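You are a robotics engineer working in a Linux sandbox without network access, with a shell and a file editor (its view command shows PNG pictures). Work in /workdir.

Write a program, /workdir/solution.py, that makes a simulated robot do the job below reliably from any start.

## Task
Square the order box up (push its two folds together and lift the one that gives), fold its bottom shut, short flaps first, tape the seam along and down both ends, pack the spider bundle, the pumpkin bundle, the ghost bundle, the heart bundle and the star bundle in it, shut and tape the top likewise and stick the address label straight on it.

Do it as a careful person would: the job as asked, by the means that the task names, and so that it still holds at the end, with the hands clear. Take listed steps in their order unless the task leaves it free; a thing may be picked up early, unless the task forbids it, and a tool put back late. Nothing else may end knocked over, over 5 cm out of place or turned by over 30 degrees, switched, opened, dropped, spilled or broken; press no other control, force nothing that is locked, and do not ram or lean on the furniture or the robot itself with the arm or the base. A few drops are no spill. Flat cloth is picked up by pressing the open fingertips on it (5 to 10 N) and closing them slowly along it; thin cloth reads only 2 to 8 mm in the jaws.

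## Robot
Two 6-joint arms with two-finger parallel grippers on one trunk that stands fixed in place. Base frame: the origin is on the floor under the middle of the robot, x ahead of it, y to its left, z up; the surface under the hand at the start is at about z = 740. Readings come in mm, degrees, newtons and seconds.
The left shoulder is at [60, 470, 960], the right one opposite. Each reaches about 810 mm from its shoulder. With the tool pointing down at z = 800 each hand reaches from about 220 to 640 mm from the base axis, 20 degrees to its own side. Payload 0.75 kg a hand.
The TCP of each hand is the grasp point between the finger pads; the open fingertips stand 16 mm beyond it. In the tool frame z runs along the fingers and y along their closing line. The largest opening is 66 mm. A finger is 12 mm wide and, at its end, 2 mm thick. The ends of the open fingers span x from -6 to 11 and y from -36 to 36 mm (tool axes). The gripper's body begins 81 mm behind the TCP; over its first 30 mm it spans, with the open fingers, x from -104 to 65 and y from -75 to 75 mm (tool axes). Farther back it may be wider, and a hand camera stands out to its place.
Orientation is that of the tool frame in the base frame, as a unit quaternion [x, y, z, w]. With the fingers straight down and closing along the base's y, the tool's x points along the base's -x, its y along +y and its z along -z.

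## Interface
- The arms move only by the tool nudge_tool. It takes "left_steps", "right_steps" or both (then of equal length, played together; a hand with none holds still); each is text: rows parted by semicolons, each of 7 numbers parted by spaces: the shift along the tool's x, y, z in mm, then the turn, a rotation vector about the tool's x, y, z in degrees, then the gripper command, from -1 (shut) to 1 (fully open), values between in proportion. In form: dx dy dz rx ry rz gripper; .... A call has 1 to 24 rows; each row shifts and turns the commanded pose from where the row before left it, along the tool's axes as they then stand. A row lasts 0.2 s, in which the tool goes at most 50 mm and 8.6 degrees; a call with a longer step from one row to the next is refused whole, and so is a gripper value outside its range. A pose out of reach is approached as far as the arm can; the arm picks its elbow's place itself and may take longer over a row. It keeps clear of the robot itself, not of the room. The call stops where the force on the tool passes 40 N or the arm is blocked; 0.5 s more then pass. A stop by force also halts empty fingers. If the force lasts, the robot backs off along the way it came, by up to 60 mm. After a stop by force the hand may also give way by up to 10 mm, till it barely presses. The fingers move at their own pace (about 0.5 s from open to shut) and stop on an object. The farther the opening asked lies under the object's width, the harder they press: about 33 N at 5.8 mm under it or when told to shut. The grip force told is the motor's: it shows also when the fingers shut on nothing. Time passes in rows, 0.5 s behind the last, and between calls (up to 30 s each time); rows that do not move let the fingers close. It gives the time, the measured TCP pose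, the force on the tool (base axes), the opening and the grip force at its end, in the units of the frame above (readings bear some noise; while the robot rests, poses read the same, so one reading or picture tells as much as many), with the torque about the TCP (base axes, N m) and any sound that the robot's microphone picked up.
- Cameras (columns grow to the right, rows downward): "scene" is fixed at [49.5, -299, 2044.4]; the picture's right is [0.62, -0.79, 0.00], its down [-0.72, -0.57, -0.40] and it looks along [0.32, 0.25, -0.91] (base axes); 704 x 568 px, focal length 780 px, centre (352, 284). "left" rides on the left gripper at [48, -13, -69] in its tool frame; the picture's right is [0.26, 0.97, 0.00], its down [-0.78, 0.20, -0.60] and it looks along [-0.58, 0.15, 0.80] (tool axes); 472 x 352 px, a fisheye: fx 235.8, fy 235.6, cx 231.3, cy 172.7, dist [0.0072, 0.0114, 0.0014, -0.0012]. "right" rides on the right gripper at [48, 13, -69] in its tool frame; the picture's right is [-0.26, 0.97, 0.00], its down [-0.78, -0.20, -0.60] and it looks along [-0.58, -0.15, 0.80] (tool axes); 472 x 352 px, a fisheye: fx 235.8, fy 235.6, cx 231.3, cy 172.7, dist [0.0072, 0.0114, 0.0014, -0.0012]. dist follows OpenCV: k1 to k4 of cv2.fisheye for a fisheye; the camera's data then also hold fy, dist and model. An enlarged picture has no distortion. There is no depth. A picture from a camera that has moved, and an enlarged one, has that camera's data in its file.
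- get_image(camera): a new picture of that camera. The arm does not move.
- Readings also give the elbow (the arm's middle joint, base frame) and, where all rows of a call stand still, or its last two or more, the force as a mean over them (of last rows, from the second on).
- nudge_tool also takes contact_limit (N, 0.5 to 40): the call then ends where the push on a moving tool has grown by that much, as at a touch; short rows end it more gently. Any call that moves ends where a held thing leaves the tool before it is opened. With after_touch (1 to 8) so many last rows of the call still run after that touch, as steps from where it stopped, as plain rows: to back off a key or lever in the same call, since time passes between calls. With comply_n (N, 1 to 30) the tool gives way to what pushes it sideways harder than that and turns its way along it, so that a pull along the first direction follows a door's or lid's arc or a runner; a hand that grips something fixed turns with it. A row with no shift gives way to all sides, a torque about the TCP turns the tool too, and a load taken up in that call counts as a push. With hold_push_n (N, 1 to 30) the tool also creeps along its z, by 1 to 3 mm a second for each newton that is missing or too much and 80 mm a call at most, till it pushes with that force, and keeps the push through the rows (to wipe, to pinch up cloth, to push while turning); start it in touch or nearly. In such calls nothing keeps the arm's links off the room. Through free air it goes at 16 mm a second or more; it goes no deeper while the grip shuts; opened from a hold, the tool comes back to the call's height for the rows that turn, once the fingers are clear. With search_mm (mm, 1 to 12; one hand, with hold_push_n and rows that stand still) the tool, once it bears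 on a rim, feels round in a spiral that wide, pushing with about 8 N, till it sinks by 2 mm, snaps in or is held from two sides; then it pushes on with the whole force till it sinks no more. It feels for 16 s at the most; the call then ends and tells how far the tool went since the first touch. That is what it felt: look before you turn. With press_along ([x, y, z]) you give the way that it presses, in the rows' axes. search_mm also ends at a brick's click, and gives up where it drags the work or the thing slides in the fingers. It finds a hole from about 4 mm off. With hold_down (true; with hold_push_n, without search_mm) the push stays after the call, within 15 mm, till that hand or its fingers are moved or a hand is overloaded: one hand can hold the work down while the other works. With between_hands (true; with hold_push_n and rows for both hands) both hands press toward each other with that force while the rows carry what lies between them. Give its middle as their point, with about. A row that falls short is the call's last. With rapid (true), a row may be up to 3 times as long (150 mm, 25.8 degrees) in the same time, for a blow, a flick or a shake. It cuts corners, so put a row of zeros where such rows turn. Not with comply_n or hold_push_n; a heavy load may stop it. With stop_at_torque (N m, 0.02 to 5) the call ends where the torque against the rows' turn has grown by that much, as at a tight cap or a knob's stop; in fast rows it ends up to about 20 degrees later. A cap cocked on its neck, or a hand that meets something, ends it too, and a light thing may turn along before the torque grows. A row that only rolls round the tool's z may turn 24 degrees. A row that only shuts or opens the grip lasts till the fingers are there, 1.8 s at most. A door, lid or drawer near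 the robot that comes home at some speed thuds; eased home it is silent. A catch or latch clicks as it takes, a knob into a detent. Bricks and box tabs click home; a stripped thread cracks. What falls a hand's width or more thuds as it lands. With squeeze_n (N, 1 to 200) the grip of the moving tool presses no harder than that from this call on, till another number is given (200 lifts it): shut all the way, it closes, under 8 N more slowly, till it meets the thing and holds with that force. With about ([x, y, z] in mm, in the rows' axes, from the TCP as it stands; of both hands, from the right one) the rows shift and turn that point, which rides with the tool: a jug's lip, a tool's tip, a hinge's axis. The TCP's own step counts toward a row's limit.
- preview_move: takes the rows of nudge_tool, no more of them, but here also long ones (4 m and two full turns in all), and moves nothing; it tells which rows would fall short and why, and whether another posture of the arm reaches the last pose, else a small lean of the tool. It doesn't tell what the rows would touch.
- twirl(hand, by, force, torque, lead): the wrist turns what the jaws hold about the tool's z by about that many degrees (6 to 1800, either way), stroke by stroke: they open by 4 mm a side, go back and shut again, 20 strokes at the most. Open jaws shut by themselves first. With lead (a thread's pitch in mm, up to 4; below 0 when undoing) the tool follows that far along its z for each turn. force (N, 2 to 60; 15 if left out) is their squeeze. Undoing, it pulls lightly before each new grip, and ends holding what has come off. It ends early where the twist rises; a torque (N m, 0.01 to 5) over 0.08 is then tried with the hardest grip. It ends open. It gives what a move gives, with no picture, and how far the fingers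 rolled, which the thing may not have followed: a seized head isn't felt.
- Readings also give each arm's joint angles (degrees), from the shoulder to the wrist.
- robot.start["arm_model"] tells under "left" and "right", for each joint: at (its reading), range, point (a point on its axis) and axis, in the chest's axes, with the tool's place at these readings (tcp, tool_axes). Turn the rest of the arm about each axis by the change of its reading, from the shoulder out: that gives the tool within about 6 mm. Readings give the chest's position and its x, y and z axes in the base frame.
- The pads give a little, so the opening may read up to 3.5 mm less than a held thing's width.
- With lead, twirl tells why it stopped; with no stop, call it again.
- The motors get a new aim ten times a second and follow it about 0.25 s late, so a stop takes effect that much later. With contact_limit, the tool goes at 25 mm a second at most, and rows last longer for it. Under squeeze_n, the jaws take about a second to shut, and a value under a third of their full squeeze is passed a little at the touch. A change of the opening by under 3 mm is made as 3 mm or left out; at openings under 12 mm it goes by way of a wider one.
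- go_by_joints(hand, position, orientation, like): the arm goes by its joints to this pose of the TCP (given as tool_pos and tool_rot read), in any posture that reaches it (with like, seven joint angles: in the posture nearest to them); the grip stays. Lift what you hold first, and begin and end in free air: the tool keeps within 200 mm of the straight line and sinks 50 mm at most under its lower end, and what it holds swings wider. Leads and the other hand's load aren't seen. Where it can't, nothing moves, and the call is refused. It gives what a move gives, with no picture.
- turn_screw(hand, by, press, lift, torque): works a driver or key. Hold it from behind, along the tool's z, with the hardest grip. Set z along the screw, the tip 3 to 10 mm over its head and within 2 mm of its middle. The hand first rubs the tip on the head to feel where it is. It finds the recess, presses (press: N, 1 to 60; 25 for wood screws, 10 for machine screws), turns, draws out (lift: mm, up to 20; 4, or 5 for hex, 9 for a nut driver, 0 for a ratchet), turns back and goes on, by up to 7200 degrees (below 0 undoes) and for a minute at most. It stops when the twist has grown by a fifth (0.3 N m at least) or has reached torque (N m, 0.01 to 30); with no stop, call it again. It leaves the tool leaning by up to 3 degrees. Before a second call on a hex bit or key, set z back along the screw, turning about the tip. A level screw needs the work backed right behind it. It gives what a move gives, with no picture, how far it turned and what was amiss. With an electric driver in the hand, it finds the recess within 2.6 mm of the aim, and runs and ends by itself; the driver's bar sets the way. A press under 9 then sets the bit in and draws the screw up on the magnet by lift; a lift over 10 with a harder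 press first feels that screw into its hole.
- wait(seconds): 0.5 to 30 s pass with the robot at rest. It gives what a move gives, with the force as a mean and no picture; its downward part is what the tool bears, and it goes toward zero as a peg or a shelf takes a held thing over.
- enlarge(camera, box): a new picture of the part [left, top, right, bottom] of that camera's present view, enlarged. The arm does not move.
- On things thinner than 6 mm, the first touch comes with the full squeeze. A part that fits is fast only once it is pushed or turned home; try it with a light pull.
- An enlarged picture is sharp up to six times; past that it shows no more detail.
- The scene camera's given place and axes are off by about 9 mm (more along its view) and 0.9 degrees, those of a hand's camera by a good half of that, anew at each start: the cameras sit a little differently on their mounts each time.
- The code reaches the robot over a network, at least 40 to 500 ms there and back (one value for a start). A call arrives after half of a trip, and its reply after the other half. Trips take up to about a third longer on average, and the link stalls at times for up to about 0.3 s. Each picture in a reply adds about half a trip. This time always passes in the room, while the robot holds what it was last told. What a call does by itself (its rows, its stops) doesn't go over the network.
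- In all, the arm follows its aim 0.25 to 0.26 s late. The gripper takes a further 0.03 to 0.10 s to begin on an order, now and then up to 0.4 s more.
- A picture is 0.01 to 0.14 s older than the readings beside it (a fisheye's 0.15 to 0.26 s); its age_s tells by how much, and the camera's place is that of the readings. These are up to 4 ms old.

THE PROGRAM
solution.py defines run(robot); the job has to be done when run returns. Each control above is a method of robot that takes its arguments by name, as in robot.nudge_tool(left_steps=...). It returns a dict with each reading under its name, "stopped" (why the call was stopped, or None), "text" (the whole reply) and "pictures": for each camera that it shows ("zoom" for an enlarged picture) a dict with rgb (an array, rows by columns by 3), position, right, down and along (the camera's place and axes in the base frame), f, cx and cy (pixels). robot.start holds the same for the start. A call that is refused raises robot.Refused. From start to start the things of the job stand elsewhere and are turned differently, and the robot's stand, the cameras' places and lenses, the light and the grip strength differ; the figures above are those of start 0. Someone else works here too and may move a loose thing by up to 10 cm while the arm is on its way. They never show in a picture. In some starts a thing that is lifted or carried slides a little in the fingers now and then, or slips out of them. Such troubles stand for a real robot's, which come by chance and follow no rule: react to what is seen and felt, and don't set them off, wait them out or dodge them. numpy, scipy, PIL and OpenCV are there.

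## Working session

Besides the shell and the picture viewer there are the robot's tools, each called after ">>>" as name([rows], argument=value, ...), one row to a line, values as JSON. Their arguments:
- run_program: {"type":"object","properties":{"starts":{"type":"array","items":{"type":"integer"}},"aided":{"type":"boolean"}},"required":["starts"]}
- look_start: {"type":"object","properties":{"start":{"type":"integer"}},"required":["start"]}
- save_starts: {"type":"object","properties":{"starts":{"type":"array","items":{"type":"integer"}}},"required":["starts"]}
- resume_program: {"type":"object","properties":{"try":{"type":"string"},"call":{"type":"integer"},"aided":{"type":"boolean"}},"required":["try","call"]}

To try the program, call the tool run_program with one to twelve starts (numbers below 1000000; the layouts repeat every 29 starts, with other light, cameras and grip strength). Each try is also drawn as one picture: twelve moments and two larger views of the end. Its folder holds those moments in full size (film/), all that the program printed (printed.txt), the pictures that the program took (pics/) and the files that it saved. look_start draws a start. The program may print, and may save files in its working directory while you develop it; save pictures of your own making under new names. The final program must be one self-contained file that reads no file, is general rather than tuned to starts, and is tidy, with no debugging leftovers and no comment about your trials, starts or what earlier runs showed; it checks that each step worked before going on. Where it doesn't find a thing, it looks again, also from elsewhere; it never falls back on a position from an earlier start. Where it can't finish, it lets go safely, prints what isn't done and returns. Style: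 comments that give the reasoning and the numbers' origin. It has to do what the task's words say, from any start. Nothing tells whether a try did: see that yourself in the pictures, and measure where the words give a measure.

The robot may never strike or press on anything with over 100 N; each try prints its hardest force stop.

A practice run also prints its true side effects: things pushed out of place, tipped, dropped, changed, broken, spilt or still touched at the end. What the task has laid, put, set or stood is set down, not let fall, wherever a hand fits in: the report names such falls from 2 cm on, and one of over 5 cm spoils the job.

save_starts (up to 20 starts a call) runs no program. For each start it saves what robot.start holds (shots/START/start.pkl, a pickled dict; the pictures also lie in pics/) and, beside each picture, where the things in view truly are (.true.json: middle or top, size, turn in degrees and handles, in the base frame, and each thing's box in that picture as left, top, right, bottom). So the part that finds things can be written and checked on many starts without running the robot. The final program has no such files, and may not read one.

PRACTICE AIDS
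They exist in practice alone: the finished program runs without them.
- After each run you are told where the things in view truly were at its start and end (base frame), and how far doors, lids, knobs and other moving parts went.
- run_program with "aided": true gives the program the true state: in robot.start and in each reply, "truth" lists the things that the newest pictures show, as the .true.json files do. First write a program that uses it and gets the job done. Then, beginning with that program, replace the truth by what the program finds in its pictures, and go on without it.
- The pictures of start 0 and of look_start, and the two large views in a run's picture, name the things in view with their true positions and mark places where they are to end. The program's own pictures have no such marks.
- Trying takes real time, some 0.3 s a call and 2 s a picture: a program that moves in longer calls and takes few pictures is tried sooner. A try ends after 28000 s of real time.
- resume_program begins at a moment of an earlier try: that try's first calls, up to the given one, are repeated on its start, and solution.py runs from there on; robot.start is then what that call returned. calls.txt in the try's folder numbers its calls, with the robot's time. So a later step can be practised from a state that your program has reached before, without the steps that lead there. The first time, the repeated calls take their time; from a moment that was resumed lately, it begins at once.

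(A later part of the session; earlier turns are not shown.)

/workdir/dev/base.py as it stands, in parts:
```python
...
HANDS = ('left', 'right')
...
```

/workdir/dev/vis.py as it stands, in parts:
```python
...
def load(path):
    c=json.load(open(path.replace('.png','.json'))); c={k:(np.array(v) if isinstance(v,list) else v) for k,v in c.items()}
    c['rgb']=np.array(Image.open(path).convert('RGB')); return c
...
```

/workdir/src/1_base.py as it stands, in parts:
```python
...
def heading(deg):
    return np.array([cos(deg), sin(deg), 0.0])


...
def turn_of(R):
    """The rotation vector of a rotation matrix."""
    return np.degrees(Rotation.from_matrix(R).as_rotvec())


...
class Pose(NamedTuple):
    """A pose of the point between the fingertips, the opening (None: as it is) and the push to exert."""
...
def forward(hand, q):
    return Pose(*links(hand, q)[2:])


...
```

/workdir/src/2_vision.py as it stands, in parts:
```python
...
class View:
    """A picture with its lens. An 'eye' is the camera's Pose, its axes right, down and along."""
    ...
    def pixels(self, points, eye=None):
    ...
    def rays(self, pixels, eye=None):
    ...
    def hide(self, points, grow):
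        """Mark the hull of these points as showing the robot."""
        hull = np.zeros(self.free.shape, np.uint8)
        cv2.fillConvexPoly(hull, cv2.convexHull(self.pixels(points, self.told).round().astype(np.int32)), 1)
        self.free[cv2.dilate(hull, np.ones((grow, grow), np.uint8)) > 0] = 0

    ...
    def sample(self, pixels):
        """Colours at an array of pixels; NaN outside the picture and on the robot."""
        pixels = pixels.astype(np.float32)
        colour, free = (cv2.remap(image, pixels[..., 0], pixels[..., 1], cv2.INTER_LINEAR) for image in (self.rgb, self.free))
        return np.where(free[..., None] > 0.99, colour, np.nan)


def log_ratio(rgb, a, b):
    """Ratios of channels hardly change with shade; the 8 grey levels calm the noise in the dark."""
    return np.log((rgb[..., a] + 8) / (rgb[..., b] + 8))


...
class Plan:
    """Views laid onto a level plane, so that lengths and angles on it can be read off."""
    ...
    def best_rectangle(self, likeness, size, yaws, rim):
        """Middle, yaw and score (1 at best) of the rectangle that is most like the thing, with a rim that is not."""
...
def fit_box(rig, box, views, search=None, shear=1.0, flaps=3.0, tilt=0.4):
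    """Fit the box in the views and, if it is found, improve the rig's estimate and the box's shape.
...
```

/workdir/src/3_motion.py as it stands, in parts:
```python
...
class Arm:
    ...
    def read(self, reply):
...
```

View /workdir/start0/pics/000_scene.png

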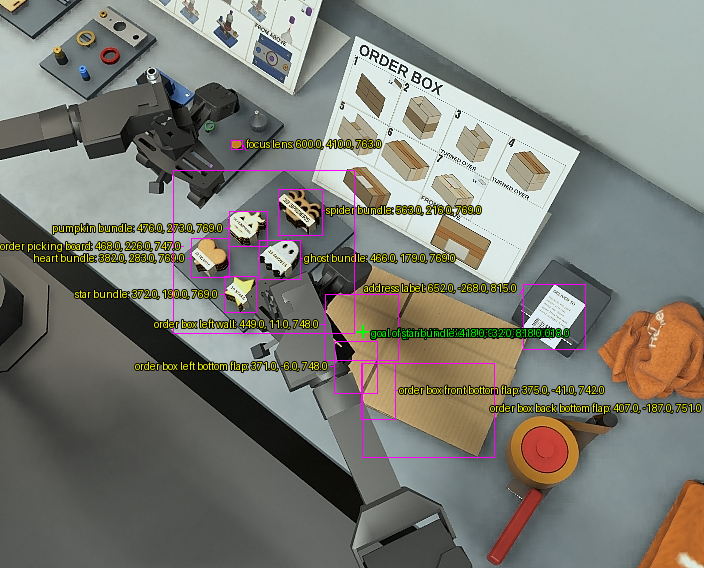

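```bash
cd /workdir && cat dev/c1.py; cat dev/top.py; cat dev/vis.py; cat dev/truecam.py; sed -n '/^def flat_truth/,/^$/p' dev/fit0.py; python3 -c "
import json
t=json.load(open('shots/0/pics/000_scene.true.json')) if __import__('os').path.exists('shots/0/pics/000_scene.true.json') else None
print(type(t))
for x in (t if isinstance(t,list) else t.get('things',t)): print(x)
"; ls shots/0 shots/0/pics
```

```text
def main(robot):
    import pickle
    b=Bot(robot); c,u,v=box_truth(robot); mid=c+75*u
    rng=np.random.default_rng(1); data=[]
    park={'left':([330,420,1100],DOWN,1),'right':([330,-420,1100],DOWN,1)}
    b.swing(**park)
    def shot(cam,box=None):
        p=b.pic(cam,box); data.append(dict(cam=cam,pic=p,truth=b.truth,arm={h:dict(p=a.p,R=a.R,q=a.q,w=a.width) for h,a in b.arm.items()}))
    shot('scene')
    for h in HANDS:
        s=1 if h=='left' else -1; poses=[]
        while len(poses)<16:
            p=mid+[rng.uniform(-220,60),s*rng.uniform(-80,300),rng.uniform(170,330)]
            z=unit([rng.uniform(-0.7,0.9),-s*rng.uniform(-0.5,1.2),-1]); R=frame(z,x=heading(rng.uniform(0,360)))
            cam=p+R@[48,-13*s,-69]; al=R@[-0.58,0.15*s,0.8]
            if al@unit(mid-cam)<math.cos(math.radians(17)): continue
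            q=ik(h,p,R)
            if not q or margin(q[0])<8 or q[0][4]<18: continue
            if fk(h,q[0])[3][2]<960: continue
            poses.append((q[0],p,R))
        poses.sort(key=lambda t:t[0][5])
        for q,p,R in poses:
            ok=all(fk(h,b.arm[h].aim_q+(q-b.arm[h].aim_q)*t)[0][2]>880 for t in np.linspace(0,1,10))
            if not ok: continue
            b.swing(**{h:(p,R,1)}); shot(h)
        b.swing(**{h:park[h]})
    pickle.dump(data,open('data.pkl','wb'))
import sys; sys.path.insert(0,'dev')
from vis import *
ims=[]
for s in map(int,sys.argv[1:]):
    c=load(f'shots/{s}/pics/000_scene.png')
    im=rect(c,[850,500,740],[0,-1,0],[-1,0,0],1250,750,0.42,0)
    for x in range(200,900,100):
        for y in range(-700,501,100): cv2.circle(im,(int((500-y)*.42),int((850-x)*.42)),3 if (x,y)==(400,-100) else 1,(255,0,0) if (x,y)==(400,-100) else (0,0,255),-1)
    cv2.putText(im,str(s),(5,20),0,0.7,(255,255,0),2)
    ims.append(im)
while len(ims)%4: ims.append(ims[0]*0)
Image.fromarray(np.vstack([np.hstack(ims[i:i+4]) for i in range(0,len(ims),4)])).save('v/a.png')
import json, numpy as np, cv2
from PIL import Image
def load(path):
    c=json.load(open(path.replace('.png','.json'))); c={k:(np.array(v) if isinstance(v,list) else v) for k,v in c.items()}
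    c['rgb']=np.array(Image.open(path).convert('RGB')); return c
def project(c,P):
    d=np.asarray(P,float)-c['position']; x,y,z=d@c['right'],d@c['down'],d@c['along']
    if c.get('model')=='fisheye':
        r=np.hypot(x,y)+1e-9; t=np.arctan2(r,z); k=c['dist']; td=t*(1+k[0]*t**2+k[1]*t**4+k[2]*t**6+k[3]*t**8)
        return np.stack([c['cx']+c['f']*td*x/r,c['cy']+c['fy']*td*y/r],-1)
    return np.stack([c['cx']+c['f']*x/z,c['cy']+c.get('fy',c['f'])*y/z],-1)
def rect(c,o,a,b,w,h,s=3,grid=10):
    i,j=np.meshgrid(np.arange(int(w*s))/s,np.arange(int(h*s))/s)
    P=np.asarray(o,float)+i[...,None]*np.asarray(a)+j[...,None]*np.asarray(b)
    uv=project(c,P).astype(np.float32)
    im=cv2.remap(c['rgb'],uv[...,0],uv[...,1],cv2.INTER_CUBIC)
    im=(255*(im/255.)**0.7).astype(np.uint8)
    if grid:
        for x in range(0,w,grid):
            for y in range(0,h,grid): cv2.circle(im,(int(x*s),int(y*s)),2 if x%50==0 and y%50==0 else 0,(0,255,255),-1)
    return im
import sys,json,numpy as np
sys.path.insert(0,'/workdir/dev')
from vis import *
from scipy.optimize import least_squares
from scipy.spatial.transform import Rotation as Rot
np.set_printoptions(precision=1,suppress=True,linewidth=200)
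S=np.array([[i,j,k] for i in(-1,1) for j in(-1,1) for k in(-1,1)])*0.5
def corners(t):
    R=Rot.from_euler('z',t['yaw'],degrees=True).as_matrix(); c=np.array(t['centre'],float); s=np.array(t['size'],float)
    return c+(S*s)@R.T
def moved(c,x):
    R=Rot.from_rotvec(np.radians(x[3:6])).as_matrix(); d=dict(c); d['position']=c['position']+x[:3]
    for k in('right','down','along'): d[k]=R@c[k]
    return d
def fit(c,things):
    ts=[t for t in things if 'box' in t and 'size' in t and 'centre' in t and t.get('tilt')==0 and 'order box' not in t['name'] and 'gun' not in t['name']]
    if len(ts)<3: return None
    def res(x):
        d=moved(c,x); r=[]
        for t in ts:
            p=project(d,corners(t)); r+=list(np.r_[p.min(0),p.max(0)]-t['box'])
        return np.r_[r,x[:3]/30,x[3:]/20]
    s=least_squares(res,np.zeros(6),loss='soft_l1',f_scale=1)
    return s.x,s.fun[:-6],ts
if __name__=='__main__':
  for n in range(0,29,2):
    for cam in('scene','left','right'):
        f=f'/workdir/shots/{n}/pics/000_{cam}.png'; c=load(f); r=fit(c,json.load(open(f.replace('.png','.true.json')))['things'])
        if r: print(n,cam,len(r[2]),r[0],'rms %.2f'%np.sqrt(np.mean(r[1]**2)))
def flat_truth(data):
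    T={}
    for d in data: T.update(d['truth'])
    c=np.array(T['order box']['centre'],float); u=heading(T['order box']['yaw']); A,B=[],[]
    for n,uu,vv in(('order box',0,0),('order box inside',0,-40),('order box back wall',149.9,0),('order box left wall',-35,0),('order box right wall',185,0),('order box back bottom flap',149.9,-83.7),('order box back top flap',149.9,83.7),('order box front bottom flap',0,-83.7),('order box front top flap',0,83.7)):
        if n in T: A.append([uu,vv,0]); B.append([*(T[n].get('centre') or T[n]['top'])[:2],0])
    A,B=np.array(A,float),np.array(B,float); R=Rot.align_vectors(np.vstack([B-B.mean(0),Z*99]),np.vstack([A-A.mean(0),Z*99]))[0].as_matrix()
    c=B.mean(0)-R@A.mean(0); u=R[:,0]
    return c+75*u+746.1*Z,np.column_stack([u,Z,np.cross(u,Z)])
if __name__=='__main__':
  out=[]
  for st in(2,5,12):
    data=pickle.load(open(f'/workdir/runs/039_start{st}/data.pkl','rb')); c,R=flat_truth(data); S=panels(c,R,2,[0]*4,[0]*4); ims=[]
    for d in data:
        cam=Camera(d['pic']); h=d['cam']; a=d['arm'].get(h)
        mask=finger_mask(cam,a['p'],a['R'],a['w']) if a else np.zeros(cam.rgb.shape[:2],np.uint8)
        x,sd,good,n,med,(tg,seen)=fit(cam,lambda x:(S,(cam.p+x[:3],turn(x[3:])@cam.R)),np.zeros(6),np.r_[15,15,15,4,4,4.],mask)
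        if a:
            tip=x[:3]+(turn(x[3:])-np.eye(3))@(a['p']-cam.p); out.append(dict(st=st,h=h,q=a['q'],p=a['p'],R=a['R'],cp=cam.p,cR=cam.R,x=x,sd=sd,good=good,n=n,H=fit.H,g=fit.g))
            if st==2: print(h[0],a['q'].round().astype(int),'tip',tip,'rot',x[3:],'sd',sd,good,n,'%.2f'%med)
            im=cam.rgb.copy(); im[mask>0,2]=150
            for p in seen: cv2.circle(im,tuple(p.round().astype(int)),1,(255,0,0),-1)
            for p in tg: cv2.circle(im,tuple(p.round().astype(int)),1,(0,255,0),-1)
            ims.append(im)
        else: print(st,'scene',x,sd,good,n,med)
    if st==2: cv2.imwrite('/workdir/v/a.png',np.vstack([np.hstack(ims[i:i+12:4]) for i in (0,17)])[...,::-1])
  pickle.dump(out,open('/workdir/dev/cal.pkl','wb'))
<class 'dict'>
{'name': 'order box', 'centre': [457.0, -23.0, 742.0], 'size': [220.0, 91.0, 4.0], 'yaw': -78.0, 'tilt': 0, 'foot_top_z': [740.0, 743.0]}
{'name': 'spider bundle', 'centre': [563.0, 216.0, 769.0], 'size': [80.0, 55.0, 30.0], 'yaw': -96.0, 'tilt': 0, 'foot_top_z': [753.0, 784.0], 'box': [278, 189, 322, 235]}
{'name': 'order box inside', 'top': [418.0, -32.0, 818.0], 'size': [208.0, 138.0], 'yaw': -78.0}
{'name': 'pumpkin bundle', 'centre': [476.0, 273.0, 769.0], 'size': [55.0, 62.0, 30.0], 'yaw': -96.0, 'tilt': 0, 'foot_top_z': [753.0, 784.0], 'box': [229, 211, 267, 246]}
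{'name': 'ghost bundle', 'centre': [466.0, 179.0, 769.0], 'size': [55.0, 65.0, 30.0], 'yaw': -96.0, 'tilt': 0, 'foot_top_z': [753.0, 784.0], 'box': [259, 240, 300, 279]}
{'name': 'heart bundle', 'centre': [382.0, 283.0, 769.0], 'size': [61.0, 55.0, 30.0], 'yaw': -96.0, 'tilt': 0, 'foot_top_z': [753.0, 784.0], 'box': [191, 238, 229, 277]}
{'name': 'star bundle', 'centre': [372.0, 190.0, 769.0], 'size': [58.0, 55.0, 30.0], 'yaw': -96.0, 'tilt': 0, 'foot_top_z': [753.0, 784.0], 'box': [224, 276, 256, 312]}
{'name': 'address label', 'centre': [652.0, -268.0, 815.0], 'size': [62.0, 100.0, 0.0], 'yaw': -90.0, 'tilt': 0, 'foot_top_z': [814.0, 816.0], 'box': [523, 284, 585, 349]}
{'name': 'order picking board', 'centre': [468.0, 226.0, 747.0], 'size': [190.0, 280.0, 14.0], 'yaw': -96.0, 'tilt': 0, 'foot_top_z': [740.0, 753.0], 'box': [173, 170, 354, 333]}
{'name': 'order box left bottom flap', 'centre': [371.0, -6.0, 748.0], 'handles': [[347.0, -36.0, 749.0]], 'moves': 'turns', 'axis': [0.21, -0.98, 0.03], 'pivot': [408.0, 2.0, 748.0], 'now': 0.0, 'shut_open': [90.0, 0.0], 'box': [334, 341, 377, 393]}
{'name': 'order box front bottom flap', 'centre': [375.0, -41.0, 742.0], 'handles': [[338.0, -12.0, 742.0]], 'moves': 'turns', 'axis': [-0.21, 0.98, 0.0], 'pivot': [412.0, -33.0, 742.0], 'now': 0.0, 'shut_open': [90.0, 0.0], 'box': [361, 363, 395, 419]}
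{'name': 'dust cap', 'centre': [535.0, 410.0, 760.0], 'size': [14.0, 14.0, 13.0], 'yaw': -90.0, 'tilt': 0, 'foot_top_z': [753.0, 766.0]}
{'name': 'order box left wall', 'centre': [449.0, 11.0, 748.0], 'moves': 'turns', 'axis': [-0.98, -0.21, 0.0], 'pivot': [465.0, -62.0, 749.0], 'now': 2.0, 'shut_open': [90.0, 0.0], 'box': [325, 294, 398, 360]}
{'name': 'order box back bottom flap', 'centre': [407.0, -187.0, 751.0], 'handles': [[385.0, -229.0, 751.0]], 'moves': 'turns', 'axis': [0.21, -0.98, 0.0], 'pivot': [444.0, -179.0, 751.0], 'now': 0.0, 'shut_open': [90.0, 0.0], 'box': [362, 363, 494, 457]}
{'name': 'spacer ring', 'centre': [535.0, 480.0, 764.0], 'size': [20.0, 20.0, 5.0], 'yaw': -90.0, 'tilt': 0, 'foot_top_z': [761.0, 766.0]}
{'name': 'focus lens', 'centre': [600.0, 410.0, 763.0], 'size': [20.0, 20.0, 3.0], 'yaw': -90.0, 'tilt': 0, 'foot_top_z': [762.0, 765.0], 'box': [231, 140, 242, 149]}
shots/0:
pics
start.pkl

shots/0/pics:
000_left.json
000_left.png
000_left.true.json
000_right.json
000_right.png
000_right.true.json
000_scene.json
000_scene.png
000_scene.true.json
```

```bash
cd /workdir && cat > dev/off.py <<'EOF'
"""offline helpers: load the src modules into this namespace"""
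import glob, pickle, sys, time
for f in sorted(glob.glob('/workdir/src/*.py')): exec(compile(open(f).read(), f, 'exec'))
np.set_printoptions(precision=1, suppress=True, linewidth=200)
EOF
cat > dev/o1.py <<'EOF'
exec(open('/workdir/dev/off.py').read())
def mk(d,rig):
    v=View(d['cam'],d['pic'])
    if d['cam']!='scene':
        a=d['arm'][d['cam']]; v.joints=a['q']; read=forward(d['cam'],a['q'])
        for side in (-1,1):
            corners=(FINGER_HULL+[0,a['w']/2,0])*[1,side,1]
            edges=corners[:,None,None]+(corners[None,:,None]-corners[:,None,None])*np.linspace(0,1,6)[:,None]
            v.hide(read.p+edges.reshape(-1,3)@read.R.T,13)
        v.free[v.rays(np.stack(np.indices(v.free.shape)[::-1],axis=-1))@v.told.R[:,2]<cos(58)]=0
    v.eye=rig.eye(v)
    return v
for st in (2,5,12):
    data=pickle.load(open(f'/workdir/runs/039_start{st}/data.pkl','rb'))
    T={}
    for d in data: T.update(d['truth'])
    print(st,T['order box']['centre'],T['order box']['yaw'])
    rig=Rig(); box=Box()
    v=mk(data[0],rig); t=time.process_time()
    plan=Plan([v],[450,-150,746],(600,800),3)
    c,yaw,score=plan.best_rectangle(card_like,(370,240),range(-180,0,3),15)
    print(c,yaw,score,time.process_time()-t)
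    rig.x[42:]=[*(c-75*heading(yaw))[:2],yaw]; rig.covariance[42:,42:]=np.diag([20,20,3.])**2
    for i in [0,1,17,5,21,9,25,13,29,3,19,7,23,11,27]:
        t=time.process_time()
        v=mk(data[i],rig); f=fit_box(rig,box,[v],shear=0.1,flaps=0.3,tilt=0.2)
        print(i,v.camera,f.points,'%.2f %.0f'%(f.share,f.surprise),rig.x[42:],np.sqrt(np.diag(rig.covariance))[42:],'%.1fs'%(time.process_time()-t))
    print(rig.x[:18]);print(rig.x[18:36]);print(rig.x[36:42])
EOF
python3 dev/o1.py
```

```text
2 [449.0, -92.0, 742.0] -102.0
[ 435. -166.  746.] -102 0.9132578372955322 0.3051983289999999
0 scene 240 1.00 1 [ 452.4  -94.3 -101.5] [ 9.9 10.6  0.6] 0.2s
1 left 140 0.90 0 [ 450.9  -95.9 -101.6] [8.4 6.7 0.6] 0.2s
17 right 89 0.96 1 [ 451.6  -94.1 -101.6] [6.5 5.4 0.5] 0.2s
5 left 213 1.00 2 [ 453.5  -95.5 -101.6] [5.6 5.  0.5] 0.2s
21 right 195 0.98 4 [ 452.1  -93.4 -101.6] [4.9 4.5 0.5] 0.2s
9 left 126 0.98 1 [ 452.1  -93.9 -101.5] [4.6 4.3 0.5] 0.2s
25 right 191 0.99 1 [ 451.4  -93.1 -101.6] [4.1 4.1 0.4] 0.2s
13 left 108 0.99 2 [ 451.3  -92.6 -101.5] [4.1 4.1 0.4] 0.2s
29 right 208 0.98 0 [ 451.4  -92.5 -101.5] [3.7 4.  0.4] 0.2s
3 left 172 1.00 2 [ 451.4  -92.4 -101.5] [3.7 4.  0.4] 0.2s
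19 right 112 1.00 0 [ 451.3  -92.2 -101.5] [3.7 3.9 0.4] 0.2s
7 left 129 0.86 0 [ 451.1  -92.1 -101.5] [3.5 3.8 0.4] 0.2s
23 right 163 0.98 0 [ 450.9  -91.9 -101.5] [3.5 3.8 0.4] 0.2s
11 left 136 0.99 0 [ 450.9  -91.9 -101.5] [3.4 3.8 0.3] 0.2s
27 right 148 0.98 0 [ 451.   -91.9 -101.5] [3.4 3.8 0.3] 0.2s
[ 0.2 -0.1  0.1 -1.4 -0.7  2.1 -0.9  3.  -0.7 -0.2  0.3 -0.   2.5 -2.2 -3.3 -0.3 -0.1 -0.1]
[-0.6  0.  -0.   1.7  0.7 -2.1  1.2 -3.4  0.6  0.4 -0.1 -0.1  2.7 -0.6 -0.3 -0.4 -0.1 -0.1]
[-1.3  1.6 14.8  0.1  0.1 -0. ]
5 [394.0, -56.0, 742.0] -117.0
[ 354. -130.  746.] -117 0.8258551955223083 0.3246893719999999
0 scene 213 0.95 0 [ 386.5  -61.4 -117.8] [10.3 10.7  0.6] 0.2s
1 left 173 0.99 1 [ 388.4  -62.2 -117.8] [8.1 6.8 0.6] 0.2s
17 right 154 0.99 2 [ 386.4  -61.1 -117.8] [6.1 5.3 0.5] 0.2s
5 left 216 0.99 1 [ 384.3  -59.7 -117.7] [5.3 4.9 0.5] 0.2s
21 right 174 0.99 4 [ 386.6  -62.4 -117.6] [4.7 4.1 0.5] 0.2s
9 left 206 0.99 0 [ 386.2  -62.3 -117.6] [4.5 3.9 0.5] 0.2s
25 right 122 0.96 1 [ 385.   -62.5 -117.7] [4.3 3.9 0.4] 0.2s
13 left 132 0.93 0 [ 384.8  -62.4 -117.7] [4.1 3.8 0.4] 0.2s
29 right 102 0.98 1 [ 386.3  -62.  -117.6] [3.8 3.7 0.4] 0.2s
3 left 120 1.00 0 [ 386.   -61.8 -117.5] [3.8 3.7 0.4] 0.2s
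19 right 162 1.00 0 [ 386.2  -61.8 -117.5] [3.7 3.6 0.4] 0.2s
7 left 216 0.99 0 [ 386.1  -61.8 -117.5] [3.6 3.6 0.4] 0.2s
23 right 108 0.98 0 [ 386.1  -61.7 -117.5] [3.6 3.6 0.4] 0.2s
11 left 100 0.99 0 [ 386.   -61.5 -117.5] [3.6 3.6 0.4] 0.2s
27 right 173 0.91 0 [ 385.9  -61.5 -117.5] [3.5 3.5 0.4] 0.2s
[ 0.   0.  -0.   0.2  1.7  0.   1.3 -1.1  0.2 -0.1  0.4 -0.  -3.   1.9  0.2  0.  -0.  -0. ]
[ 0.4 -0.1  0.4 -3.8  1.8  0.4 -1.2  1.2 -3.4  0.3  0.2  0.1 -0.3  1.1  3.1  0.1 -0.   0. ]
[ 0.1 -1.  -5.8 -0.   0.1  0.3]
12 [480.0, -113.0, 742.0] -96.0
[ 477. -184.  746.] -96 0.6066927909851074 0.2737966439999999
0 scene 199 0.38 1 [ 484.8 -109.4  -96. ] [20. 20.  3.] 0.1s
1 left 197 0.92 1 [ 481.9 -115.4  -95.9] [12.4  8.3  1.5] 0.2s
17 right 93 0.98 1 [ 480.  -114.9  -95.4] [7.7 6.  1.1] 0.2s
5 left 198 0.99 3 [ 479.7 -114.1  -95.2] [6.4 5.6 1. ] 0.2s
21 right 147 0.99 1 [ 477.8 -116.1  -95.3] [5.2 4.9 0.8] 0.2s
9 left 93 0.92 0 [ 477.9 -116.3  -95.3] [4.9 4.7 0.7] 0.2s
25 right 123 0.99 1 [ 476.  -117.   -95.5] [4.4 4.5 0.6] 0.2s
13 left 102 0.92 0 [ 476.  -117.2  -95.5] [4.4 4.5 0.6] 0.2s
29 right 114 0.94 1 [ 475.9 -117.4  -95.5] [4.3 4.4 0.6] 0.2s
3 left 167 0.99 0 [ 476.  -117.6  -95.6] [4.2 4.4 0.5] 0.2s
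19 right 116 1.00 2 [ 476.2 -117.3  -95.7] [4.1 4.3 0.5] 0.2s
7 left 126 0.97 2 [ 476.4 -117.3  -95.7] [4.1 4.3 0.5] 0.2s
23 right 114 0.99 0 [ 476.3 -117.4  -95.7] [3.9 4.3 0.5] 0.2s
11 left 174 0.98 0 [ 476.1 -117.2  -95.6] [3.9 4.2 0.5] 0.2s
27 right 212 0.99 1 [ 476.3 -117.2  -95.6] [3.7 4.2 0.5] 0.2s
[ 0.2 -0.1 -0.1  1.1 -1.2  1.3 -0.5  0.  -0.9 -0.3  0.3 -0.  -3.9  1.4  0.1 -0.2 -0.3 -0.1]
[-0.2  0.2  0.4 -0.4  0.6  1.4  0.9  0.3  0.9 -0.  -0.1 -0.  -3.4  2.  -1.  -0.2  0.2  0. ]
[0. 0. 0. 0. 0. 0.]
```

```bash
cd /workdir && cat > dev/o2.py <<'EOF'
exec(open('/workdir/dev/off.py').read())
import json
for st in range(29):
    S=pickle.load(open(f'/workdir/shots/{st}/start.pkl','rb'))
    out=[]
    for cam in ('scene','left','right'):
        v=View(cam,S['pictures'][cam]); T={t['name']:t for t in json.load(open(f'/workdir/shots/{st}/pics/000_scene.true.json'))['things']}
        g=np.stack(np.meshgrid(np.arange(320,620,6.),np.arange(-560,560,6.),[740.]),-1)[:,:,0]
        rgb=v.sample(v.pixels(g)).reshape(-1,3); rgb=rgb[np.isfinite(rgb[:,0])]
        rgb=rgb[rgb.mean(1)>np.percentile(rgb.mean(1),35)]
        L=np.column_stack([log_ratio(rgb,0,2),log_ratio(rgb,1,2)])
        H,ex,ey=np.histogram2d(*L.T,bins=40,range=[[-.5,.5]]*2); H=cv2.GaussianBlur(H,(0,0),1); i,j=np.unravel_index(H.argmax(),H.shape)
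        t=T['order box inside']; u=heading(t['yaw']); c=np.array([*t['top'][:2],748])+40*np.cross(Z,u)+75*u
        P=c+np.stack(np.meshgrid(np.arange(-150,150,6.),np.arange(-90,90,6.)),-1)@np.array([u,np.cross(Z,u)])
        card=v.sample(v.pixels(P)).reshape(-1,3); card=card[np.isfinite(card[:,0])]; card=card[log_ratio(card,0,2)>ex[i]+.15]
        m=np.median(card,0) if len(card)>50 else np.zeros(3)
        out.append('%5.2f %5.2f b%3d| %5.2f %5.2f b%3d'%(ex[i]+.0125,ey[j]+.0125,np.median(rgb.mean(1)),log_ratio(m,0,2)-ex[i],log_ratio(m,1,2)-ey[j],m.mean()))
    print('%2d'%st,'   '.join(out))
EOF
python3 dev/o2.py 2>&1 | grep -v Warn
```

```text
 0 -0.09 -0.01 b135|  0.62  0.39 b120    0.09  0.06 b185|  0.56  0.35 b151    0.01  0.04 b152|  0.62  0.37 b145
 1  0.09  0.04 b127|  0.61  0.38 b121    0.06  0.04 b162|  0.57  0.35 b130    0.01  0.01 b177|  0.61  0.37 b159
 2  0.09  0.06 b152|  0.58  0.36 b141    0.09  0.09 b166|  0.57  0.34 b142    0.06  0.06 b180|  0.58  0.36 b182
 3  0.01  0.01 b119|  0.56  0.34 b114    0.04  0.01 b147|  0.53  0.34 b130   -0.04 -0.01 b120|  0.60  0.37 b118
 4  0.14  0.09 b145|  0.55  0.34 b149    0.04  0.04 b158|  0.54  0.34 b154    0.06  0.04 b144|  0.60  0.37 b156
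 5  0.01  0.01 b132|  0.58  0.34 b140   -0.04 -0.01 b186|  0.51  0.31 b194   -0.04 -0.01 b120|  0.60  0.36 b149
 6 -0.09 -0.01 b150|  0.59  0.35 b146   -0.06 -0.01 b175|  0.60  0.36 b150   -0.09 -0.04 b123|  0.61  0.38 b120
 7  0.04  0.01 b111|  0.55  0.32 b106    0.06  0.04 b127|  0.53  0.31 b111    0.49  0.29 b133| -0.48 -0.28 b  0
 8 -0.01  0.01 b161|  0.59  0.36 b150   -0.01  0.01 b145|  0.60  0.35 b156   -0.06 -0.01 b143|  0.61  0.36 b143
 9  0.16  0.09 b139|  0.53  0.33 b126    0.19  0.09 b161|  0.53  0.33 b158    0.09  0.04 b123|  0.63  0.39 b126
10  0.01  0.01 b132|  0.53  0.33 b146    0.04  0.04 b156|  0.49  0.31 b142   -0.01  0.01 b149|  0.53  0.32 b154
11 -0.06 -0.04 b121|  0.59  0.35 b138   -0.01 -0.01 b152|  0.55  0.34 b137   -0.04 -0.01 b122|  0.57  0.33 b151
12  0.14  0.09 b119|  0.61  0.37 b113    0.01  0.04 b149|  0.59  0.37 b130    0.06  0.06 b152|  0.62  0.37 b152
13  0.11  0.06 b145|  0.56  0.35 b144   -0.04  0.01 b159|  0.55  0.33 b137    0.04  0.04 b165|  0.60  0.36 b153
14 -0.11 -0.06 b123|  0.64  0.38 b106    0.01  0.01 b163|  0.56  0.31 b127    0.01  0.01 b142|  0.57  0.34 b128
15 -0.14 -0.06 b133|  0.64  0.38 b118   -0.06 -0.04 b178|  0.56  0.35 b152   -0.14 -0.06 b151|  0.61  0.36 b154
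16  0.06  0.06 b124|  0.61  0.37 b113    0.06  0.06 b156| -0.05 -0.05 b  0    0.09  0.06 b116|  0.57  0.37 b118
17  0.06  0.04 b146|  0.21  0.11 b 47    0.04  0.04 b157|  0.53  0.33 b149    0.11  0.06 b149|  0.60  0.36 b156
18  0.11  0.06 b138|  0.54  0.33 b143    0.06  0.04 b145|  0.57  0.36 b138    0.01  0.01 b157|  0.61  0.37 b173
19  0.06  0.06 b137|  0.63  0.38 b128    0.09  0.06 b151|  0.53  0.34 b149    0.04  0.04 b166|  0.61  0.39 b168
20  0.09  0.04 b150|  0.52  0.33 b147    0.06  0.04 b176|  0.49  0.31 b170   -0.01  0.01 b164|  0.56  0.34 b173
21  0.01  0.01 b129|  0.63  0.37 b124    0.09  0.06 b164|  0.56  0.34 b137    0.04  0.01 b148|  0.62  0.39 b151
22 -0.01 -0.01 b138|  0.61  0.36 b123   -0.01 -0.01 b181|  0.58  0.35 b149   -0.04 -0.01 b157|  0.62  0.37 b165
23 -0.06 -0.04 b152|  0.61  0.37 b136   -0.01 -0.01 b166|  0.58  0.35 b159   -0.01 -0.01 b159|  0.57  0.34 b183
24 -0.01  0.01 b122|  0.59  0.35 b150   -0.01  0.01 b147|  0.54  0.34 b147    0.01  0.01 b127|  0.61  0.36 b156
25 -0.14 -0.04 b160|  0.57  0.33 b169   -0.06 -0.01 b157|  0.54  0.32 b154   -0.06 -0.04 b128|  0.57  0.35 b145
26 -0.06 -0.01 b130|  0.61  0.36 b130    0.01  0.01 b152|  0.56  0.35 b141   -0.06 -0.01 b142|  0.60  0.35 b145
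27  0.11  0.04 b132|  0.57  0.35 b118    0.01  0.01 b145|  0.58  0.36 b126   -0.06 -0.04 b136|  0.63  0.37 b139
28  0.01  0.01 b142|  0.59  0.37 b147    0.01  0.01 b163|  0.54  0.34 b158    0.01  0.01 b125|  0.60  0.35 b139
```

```bash
cd /workdir && cat >> dev/o1.py <<'EOF'
    for i in (1,17):
        v=mk(data[i],rig); a=data[i]['arm'][v.camera]; im=cv2.resize(data[i]['pic']['rgb'],None,fx=4,fy=4,interpolation=cv2.INTER_CUBIC)
        im=(255*(im/255.)**0.6).astype(np.uint8)
        for eye,tool,col in ((v.told,forward(v.camera,a['q']),(255,0,0)),(rig.eye(v),rig.tool(v.camera,a['q']),(0,255,0))):
            for s in (-1,1):
                for x in (-6,6):
                    for y in (0,2):
                        p=v.pixels(tool.p+tool.R@[x,s*(a['w']/2+y),0],eye)*4+1.5
                        cv2.circle(im,tuple(p.round().astype(int)),2,col,-1)
        globals().setdefault('ims',[]).append(im[4*120:4*230,4*110:4*350])
cv2.imwrite('v/a.png',np.vstack([np.hstack(ims[i:i+2]) for i in (0,2,4)])[...,::-1])
EOF
python3 dev/o1.py > /dev/null
```

```text
(no output)
```

View /workdir/v/a.png

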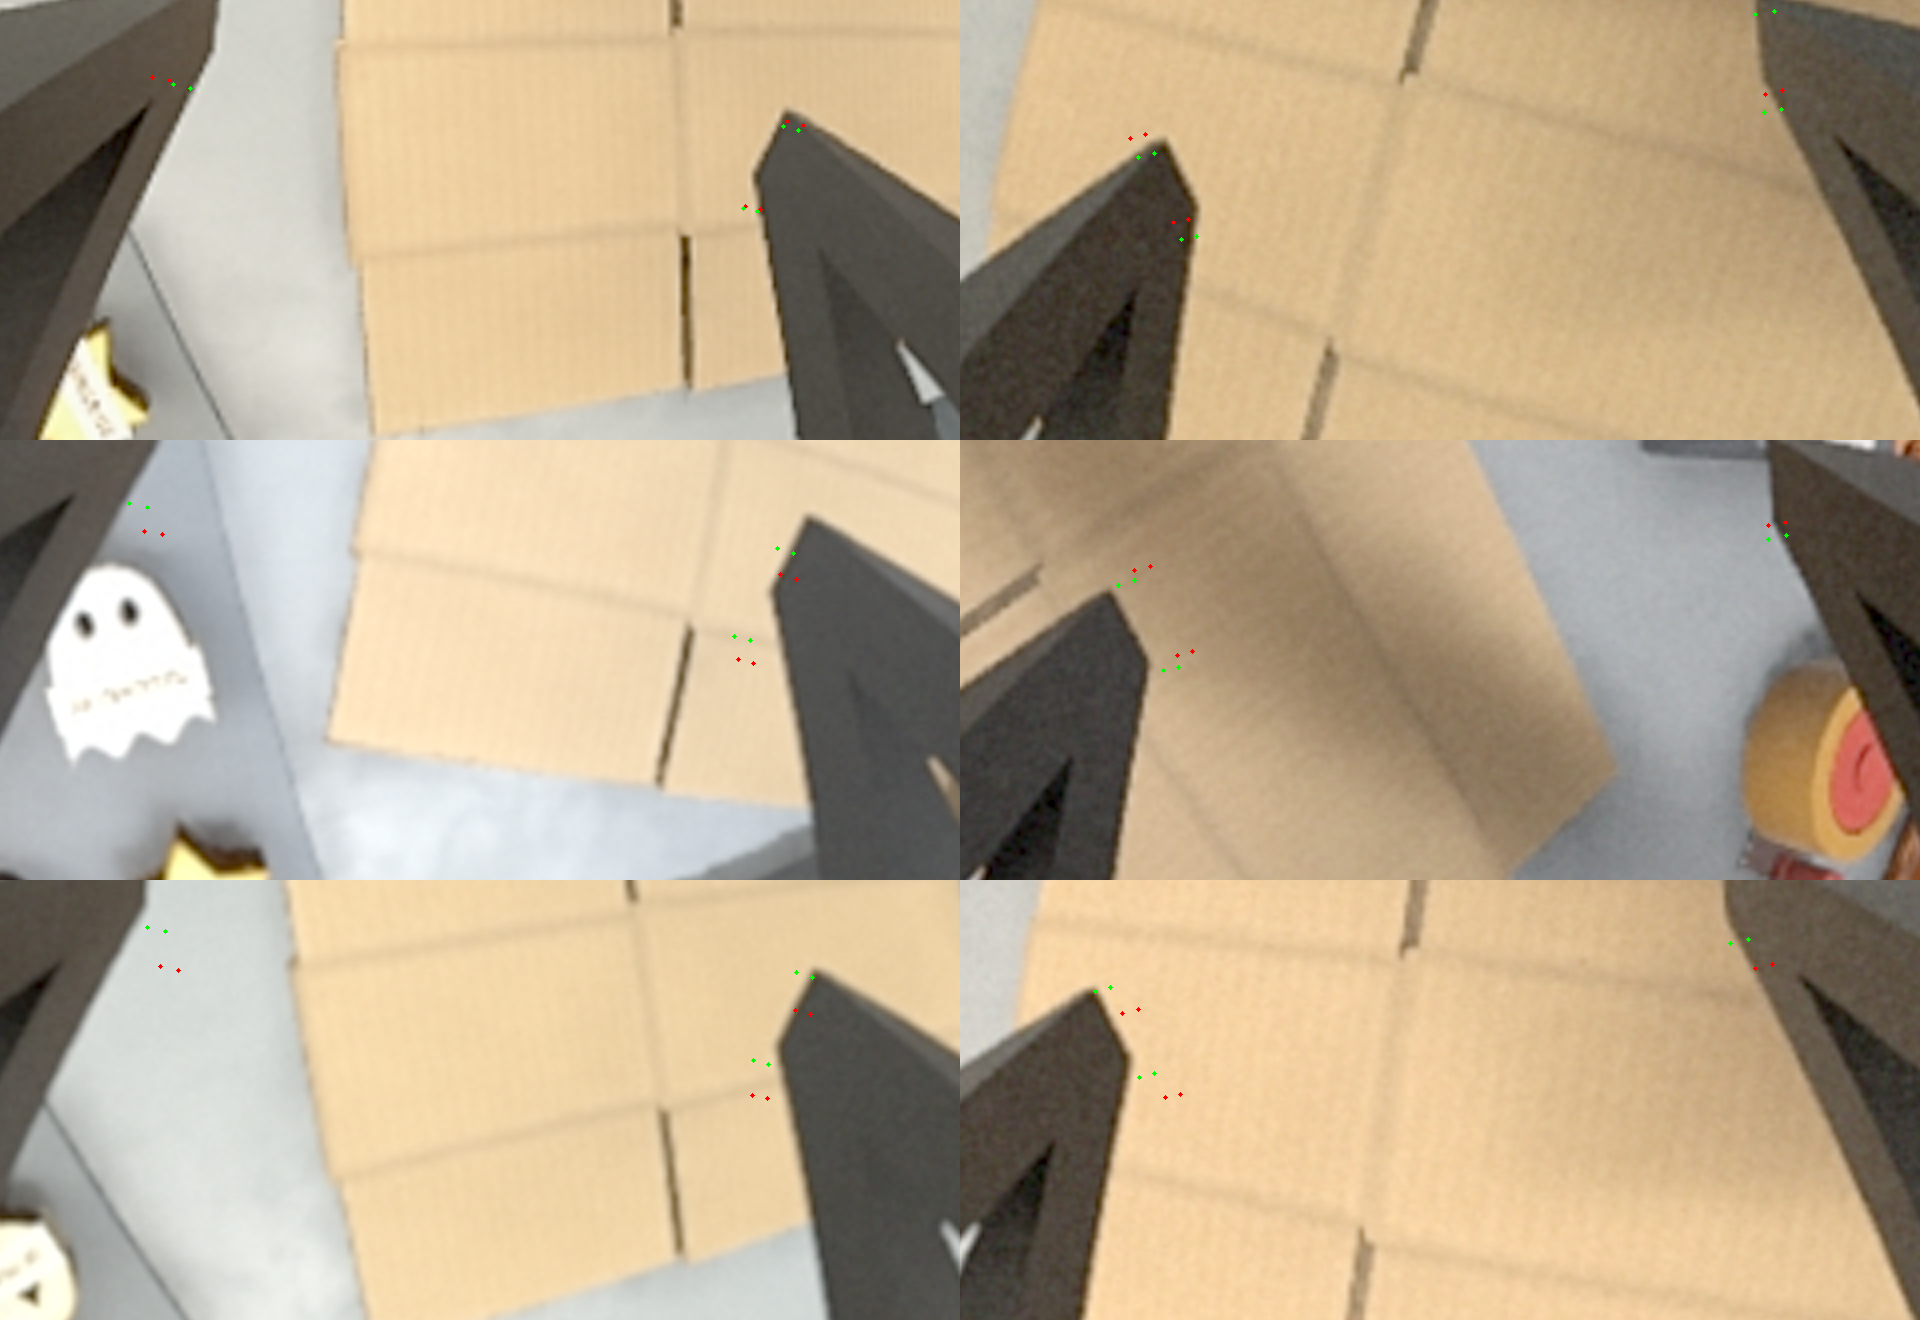

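```bash
cd /workdir && cat > dev/o3.py <<'EOF'
exec(open('/workdir/dev/off.py').read())
res={h:[] for h in HANDS}
for st in range(29):
    S=pickle.load(open(f'/workdir/shots/{st}/start.pkl','rb'))
    for h in HANDS:
        v=View(h,S['pictures'][h]); R=Rotation.from_quat(S[h+'_tool_rot']).as_matrix(); tip=S[h+'_tool_pos']+16*R[:,2]
        mp=R.T@(v.told.p-tip); mR=R.T@v.told.R
        s=SIDE[h]; nom=Pose(np.array([48,-13*s,-85.]),np.array([[0.26*s,0.97,0],[-0.78,0.2*s,-0.6],[-0.58,0.15*s,0.8]]).T)
        u,_,w=np.linalg.svd(nom.R); nom=nom.but(R=u@w)
        out=[]
        for side in (-1,1):
            g=np.stack(np.meshgrid(np.arange(-20,5,.2),side*np.arange(22,46,.2),[0.],indexing='ij'),-1)[:,:,0]
            rgb=v.sample(v.pixels(g,nom)).mean(-1)
            dark=(rgb<(np.nanpercentile(rgb,5)+np.nanpercentile(rgb,80))/2)
            n,lab=cv2.connectedComponents(dark.astype(np.uint8)); k=lab[-1,np.argmin(np.abs(np.abs(g[-1,:,1])-39))]
            P=g[lab==k]; a=P[(P@[-1,-side*.3,0]).argmax()] if k else np.full(3,np.nan); out+=[*a[:2]]
        res[h].append(np.r_[mp,turn_of(mR@nom.R.T),out,S[h+'_width']])
for h in HANDS:
    A=np.array(res[h]); print(h); print(A[:12]); print('med',np.nanmedian(A,0)); print('mad',1.5*np.nanmedian(np.abs(A-np.nanmedian(A,0)),0))
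EOF
python3 dev/o3.py
```

```text
left
[[ 48.5 -13.  -85.3   0.1   0.2  -0.1   nan   nan -20.   43.   65.9]
 [ 47.2 -12.2 -85.6  -0.    0.1  -0.    nan   nan -18.6  22.   66. ]
 [ 48.5 -12.3 -85.5   0.1   0.1  -0.1 -20.  -35.8 -20.   43.6  66. ]
 [ 48.2 -12.2 -85.5   0.1   0.1  -0.1 -20.  -39.2 -20.   29.8  65.9]
 [ 47.1 -12.3 -85.5   0.    0.1  -0.1   nan   nan   nan   nan  66. ]
 [ 47.4 -13.7 -85.6   0.1   0.1  -0.1 -19.4 -45.8 -18.8  45.8  66. ]
 [ 48.7 -13.  -85.6   0.1   0.1  -0.1   nan   nan   nan   nan  65.9]
 [ 46.8 -12.4 -85.4   0.2   0.2  -0.2 -20.  -22.  -20.   26.   66. ]
 [ 48.3 -12.  -85.5   0.1   0.1  -0.1   nan   nan -20.   22.6  66. ]
 [ 48.2 -13.5 -85.6   0.1   0.   -0.1   nan   nan   nan   nan  66. ]
 [ 47.8 -13.6 -85.6   0.    0.1  -0.2 -20.  -35.4 -10.6  45.8  65.9]
 [ 48.3 -12.2 -85.5   0.    0.2  -0.  -20.  -41.6 -20.   34.2  66. ]]
med [ 47.9 -12.3 -85.5   0.1   0.1  -0.1 -20.  -40.8 -20.   42.2  66. ]
mad [0.7 0.4 0.1 0.1 0.1 0.1 0.  6.  0.  5.4 0. ]
right
[[ 47.5  13.2 -85.5   0.    0.1   0.1 -16.6 -45.8 -20.   40.6  65.9]
 [ 47.9  12.5 -85.3  -0.    0.1   0.2   nan   nan -20.   42.4  66. ]
 [ 47.4  12.8 -85.5  -0.    0.    0.2   nan   nan   nan   nan  66. ]
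 [ 47.5  12.5 -85.1  -0.    0.1   0.1   nan   nan   nan   nan  65.9]
 [ 48.1  12.3 -85.5   0.    0.1   0.2   nan   nan   nan   nan  66. ]
 [ 48.2  13.1 -85.4   0.1   0.2   0.2   nan   nan   nan   nan  66. ]
 [ 47.4  13.3 -85.4  -0.    0.1   0.2 -17.8 -45.8 -15.   45.8  65.9]
 [ 48.2  12.  -85.3   0.    0.1   0.1   nan   nan   nan   nan  66. ]
 [ 47.1  12.3 -85.1  -0.    0.1   0.1   nan   nan   nan   nan  66. ]
 [ 47.6  13.3 -85.5   0.1   0.1   0.1 -14.4 -45.8 -20.   45.2  66. ]
 [ 47.8  13.6 -85.3  -0.1   0.1   0.1   nan   nan   nan   nan  65.9]
 [ 47.3  12.8 -85.   -0.1   0.1   0.2 -17.8 -45.8 -20.   39.6  66. ]]
med [ 47.5  12.3 -85.4  -0.    0.1   0.1 -17.8 -45.8 -20.   41.3  66. ]
mad [0.4 0.3 0.2 0.1 0.1 0.1 2.7 0.  0.  2.4 0. ]
```

```bash
cd /workdir && sed -i 's/np.arange(-20,5,.2),side\*np.arange(22,46,.2)/np.arange(-8,20,.2),side*np.arange(22,48,.2)/; s/k=lab\[-1,np.argmin(np.abs(np.abs(g\[-1,:,1\])-39))\]/k=lab[0,np.argmin(np.abs(np.abs(g[0,:,1])-42))]/; s/P@\[-1,-side\*.3,0\]/P@[1,-side*.2,0]/; s/print(A\[:12\])/print(A[:,6:10].T)/' dev/o3.py && python3 dev/o3.py
```

```text
left
[[ 19.8   nan   8.6  11.2   2.6  19.8   nan   9.4  18.    7.4  11.   13.6  11.4   9.2  14.8  18.8   5.8   4.6   9.2   nan  19.8  19.8  19.8   7.6  19.8  16.6   5.8  19.8   7.4]
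 [-22.    nan -30.2 -32.4 -39.6 -25.6   nan -33.4 -22.  -30.6 -28.4 -23.2 -37.6 -38.  -24.2 -30.  -35.2 -35.8 -34.2   nan -22.  -22.  -25.6 -32.8 -22.  -31.  -25.6 -25.  -22. ]
 [ 12.4  10.    6.8  11.2   2.6  12.6  11.    9.6   5.8   6.6   nan   9.2  11.2   9.2   9.8   6.2   5.8   3.6   9.   15.4   6.8   4.6  10.4   8.   11.6  13.2   5.8   6.4   nan]
 [ 29.2  27.   22.   29.2  27.4  31.6  23.2  33.6  36.8  31.    nan  32.2  33.   34.8  33.8  32.6  26.4  22.   36.   29.6  32.2  36.8  36.   36.   22.   36.4  38.4  37.2   nan]]
med [ 47.9 -12.3 -85.5   0.1   0.1  -0.1  11.3 -29.2   9.2  32.2  66. ]
mad [0.7 0.4 0.1 0.1 0.1 0.1 8.1 7.5 3.6 5.7 0. ]
right
[[  8.    6.2   4.2   5.8   1.8   4.6  11.    3.8   3.4  10.4   4.6  14.8   nan   nan  10.    9.6   9.2   nan   3.6  19.8   nan  10.6  13.2  13.8  10.8   5.2   5.8  15.    3.6]
 [-36.  -29.6 -31.  -28.6 -33.  -37.6 -34.2 -29.  -40.2 -36.  -33.2 -30.2   nan   nan -32.8 -36.  -36.    nan -35.6 -47.2   nan -29.8 -30.6 -30.4 -35.4 -31.2 -32.6 -30.8 -30. ]
 [  8.8   6.4   5.    5.4   1.8   5.2   nan   3.6   3.8  10.    4.4  15.4  10.6   7.4  19.8   9.8   9.4   4.8   3.8  13.    nan  10.8  13.8  14.   11.2   6.4  19.8   nan   4. ]
 [ 34.   36.2  34.2  32.4  31.2  35.6   nan  37.   26.6  38.   34.6  30.6  30.8  32.2  47.   34.8  36.   34.   35.4  31.    nan  32.6  35.   33.8  33.6  34.8  43.    nan  35.8]]
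med [ 47.5  12.3 -85.4  -0.    0.1   0.1   8.  -32.8   8.1  34.4  66. ]
mad [0.4 0.3 0.2 0.1 0.1 0.1 5.1 4.2 4.8 2.5 0. ]
```

```bash
cd /workdir && python3 dev/top.py 7 8 9 12 20 26 3 15
```

```text
(no output)
```

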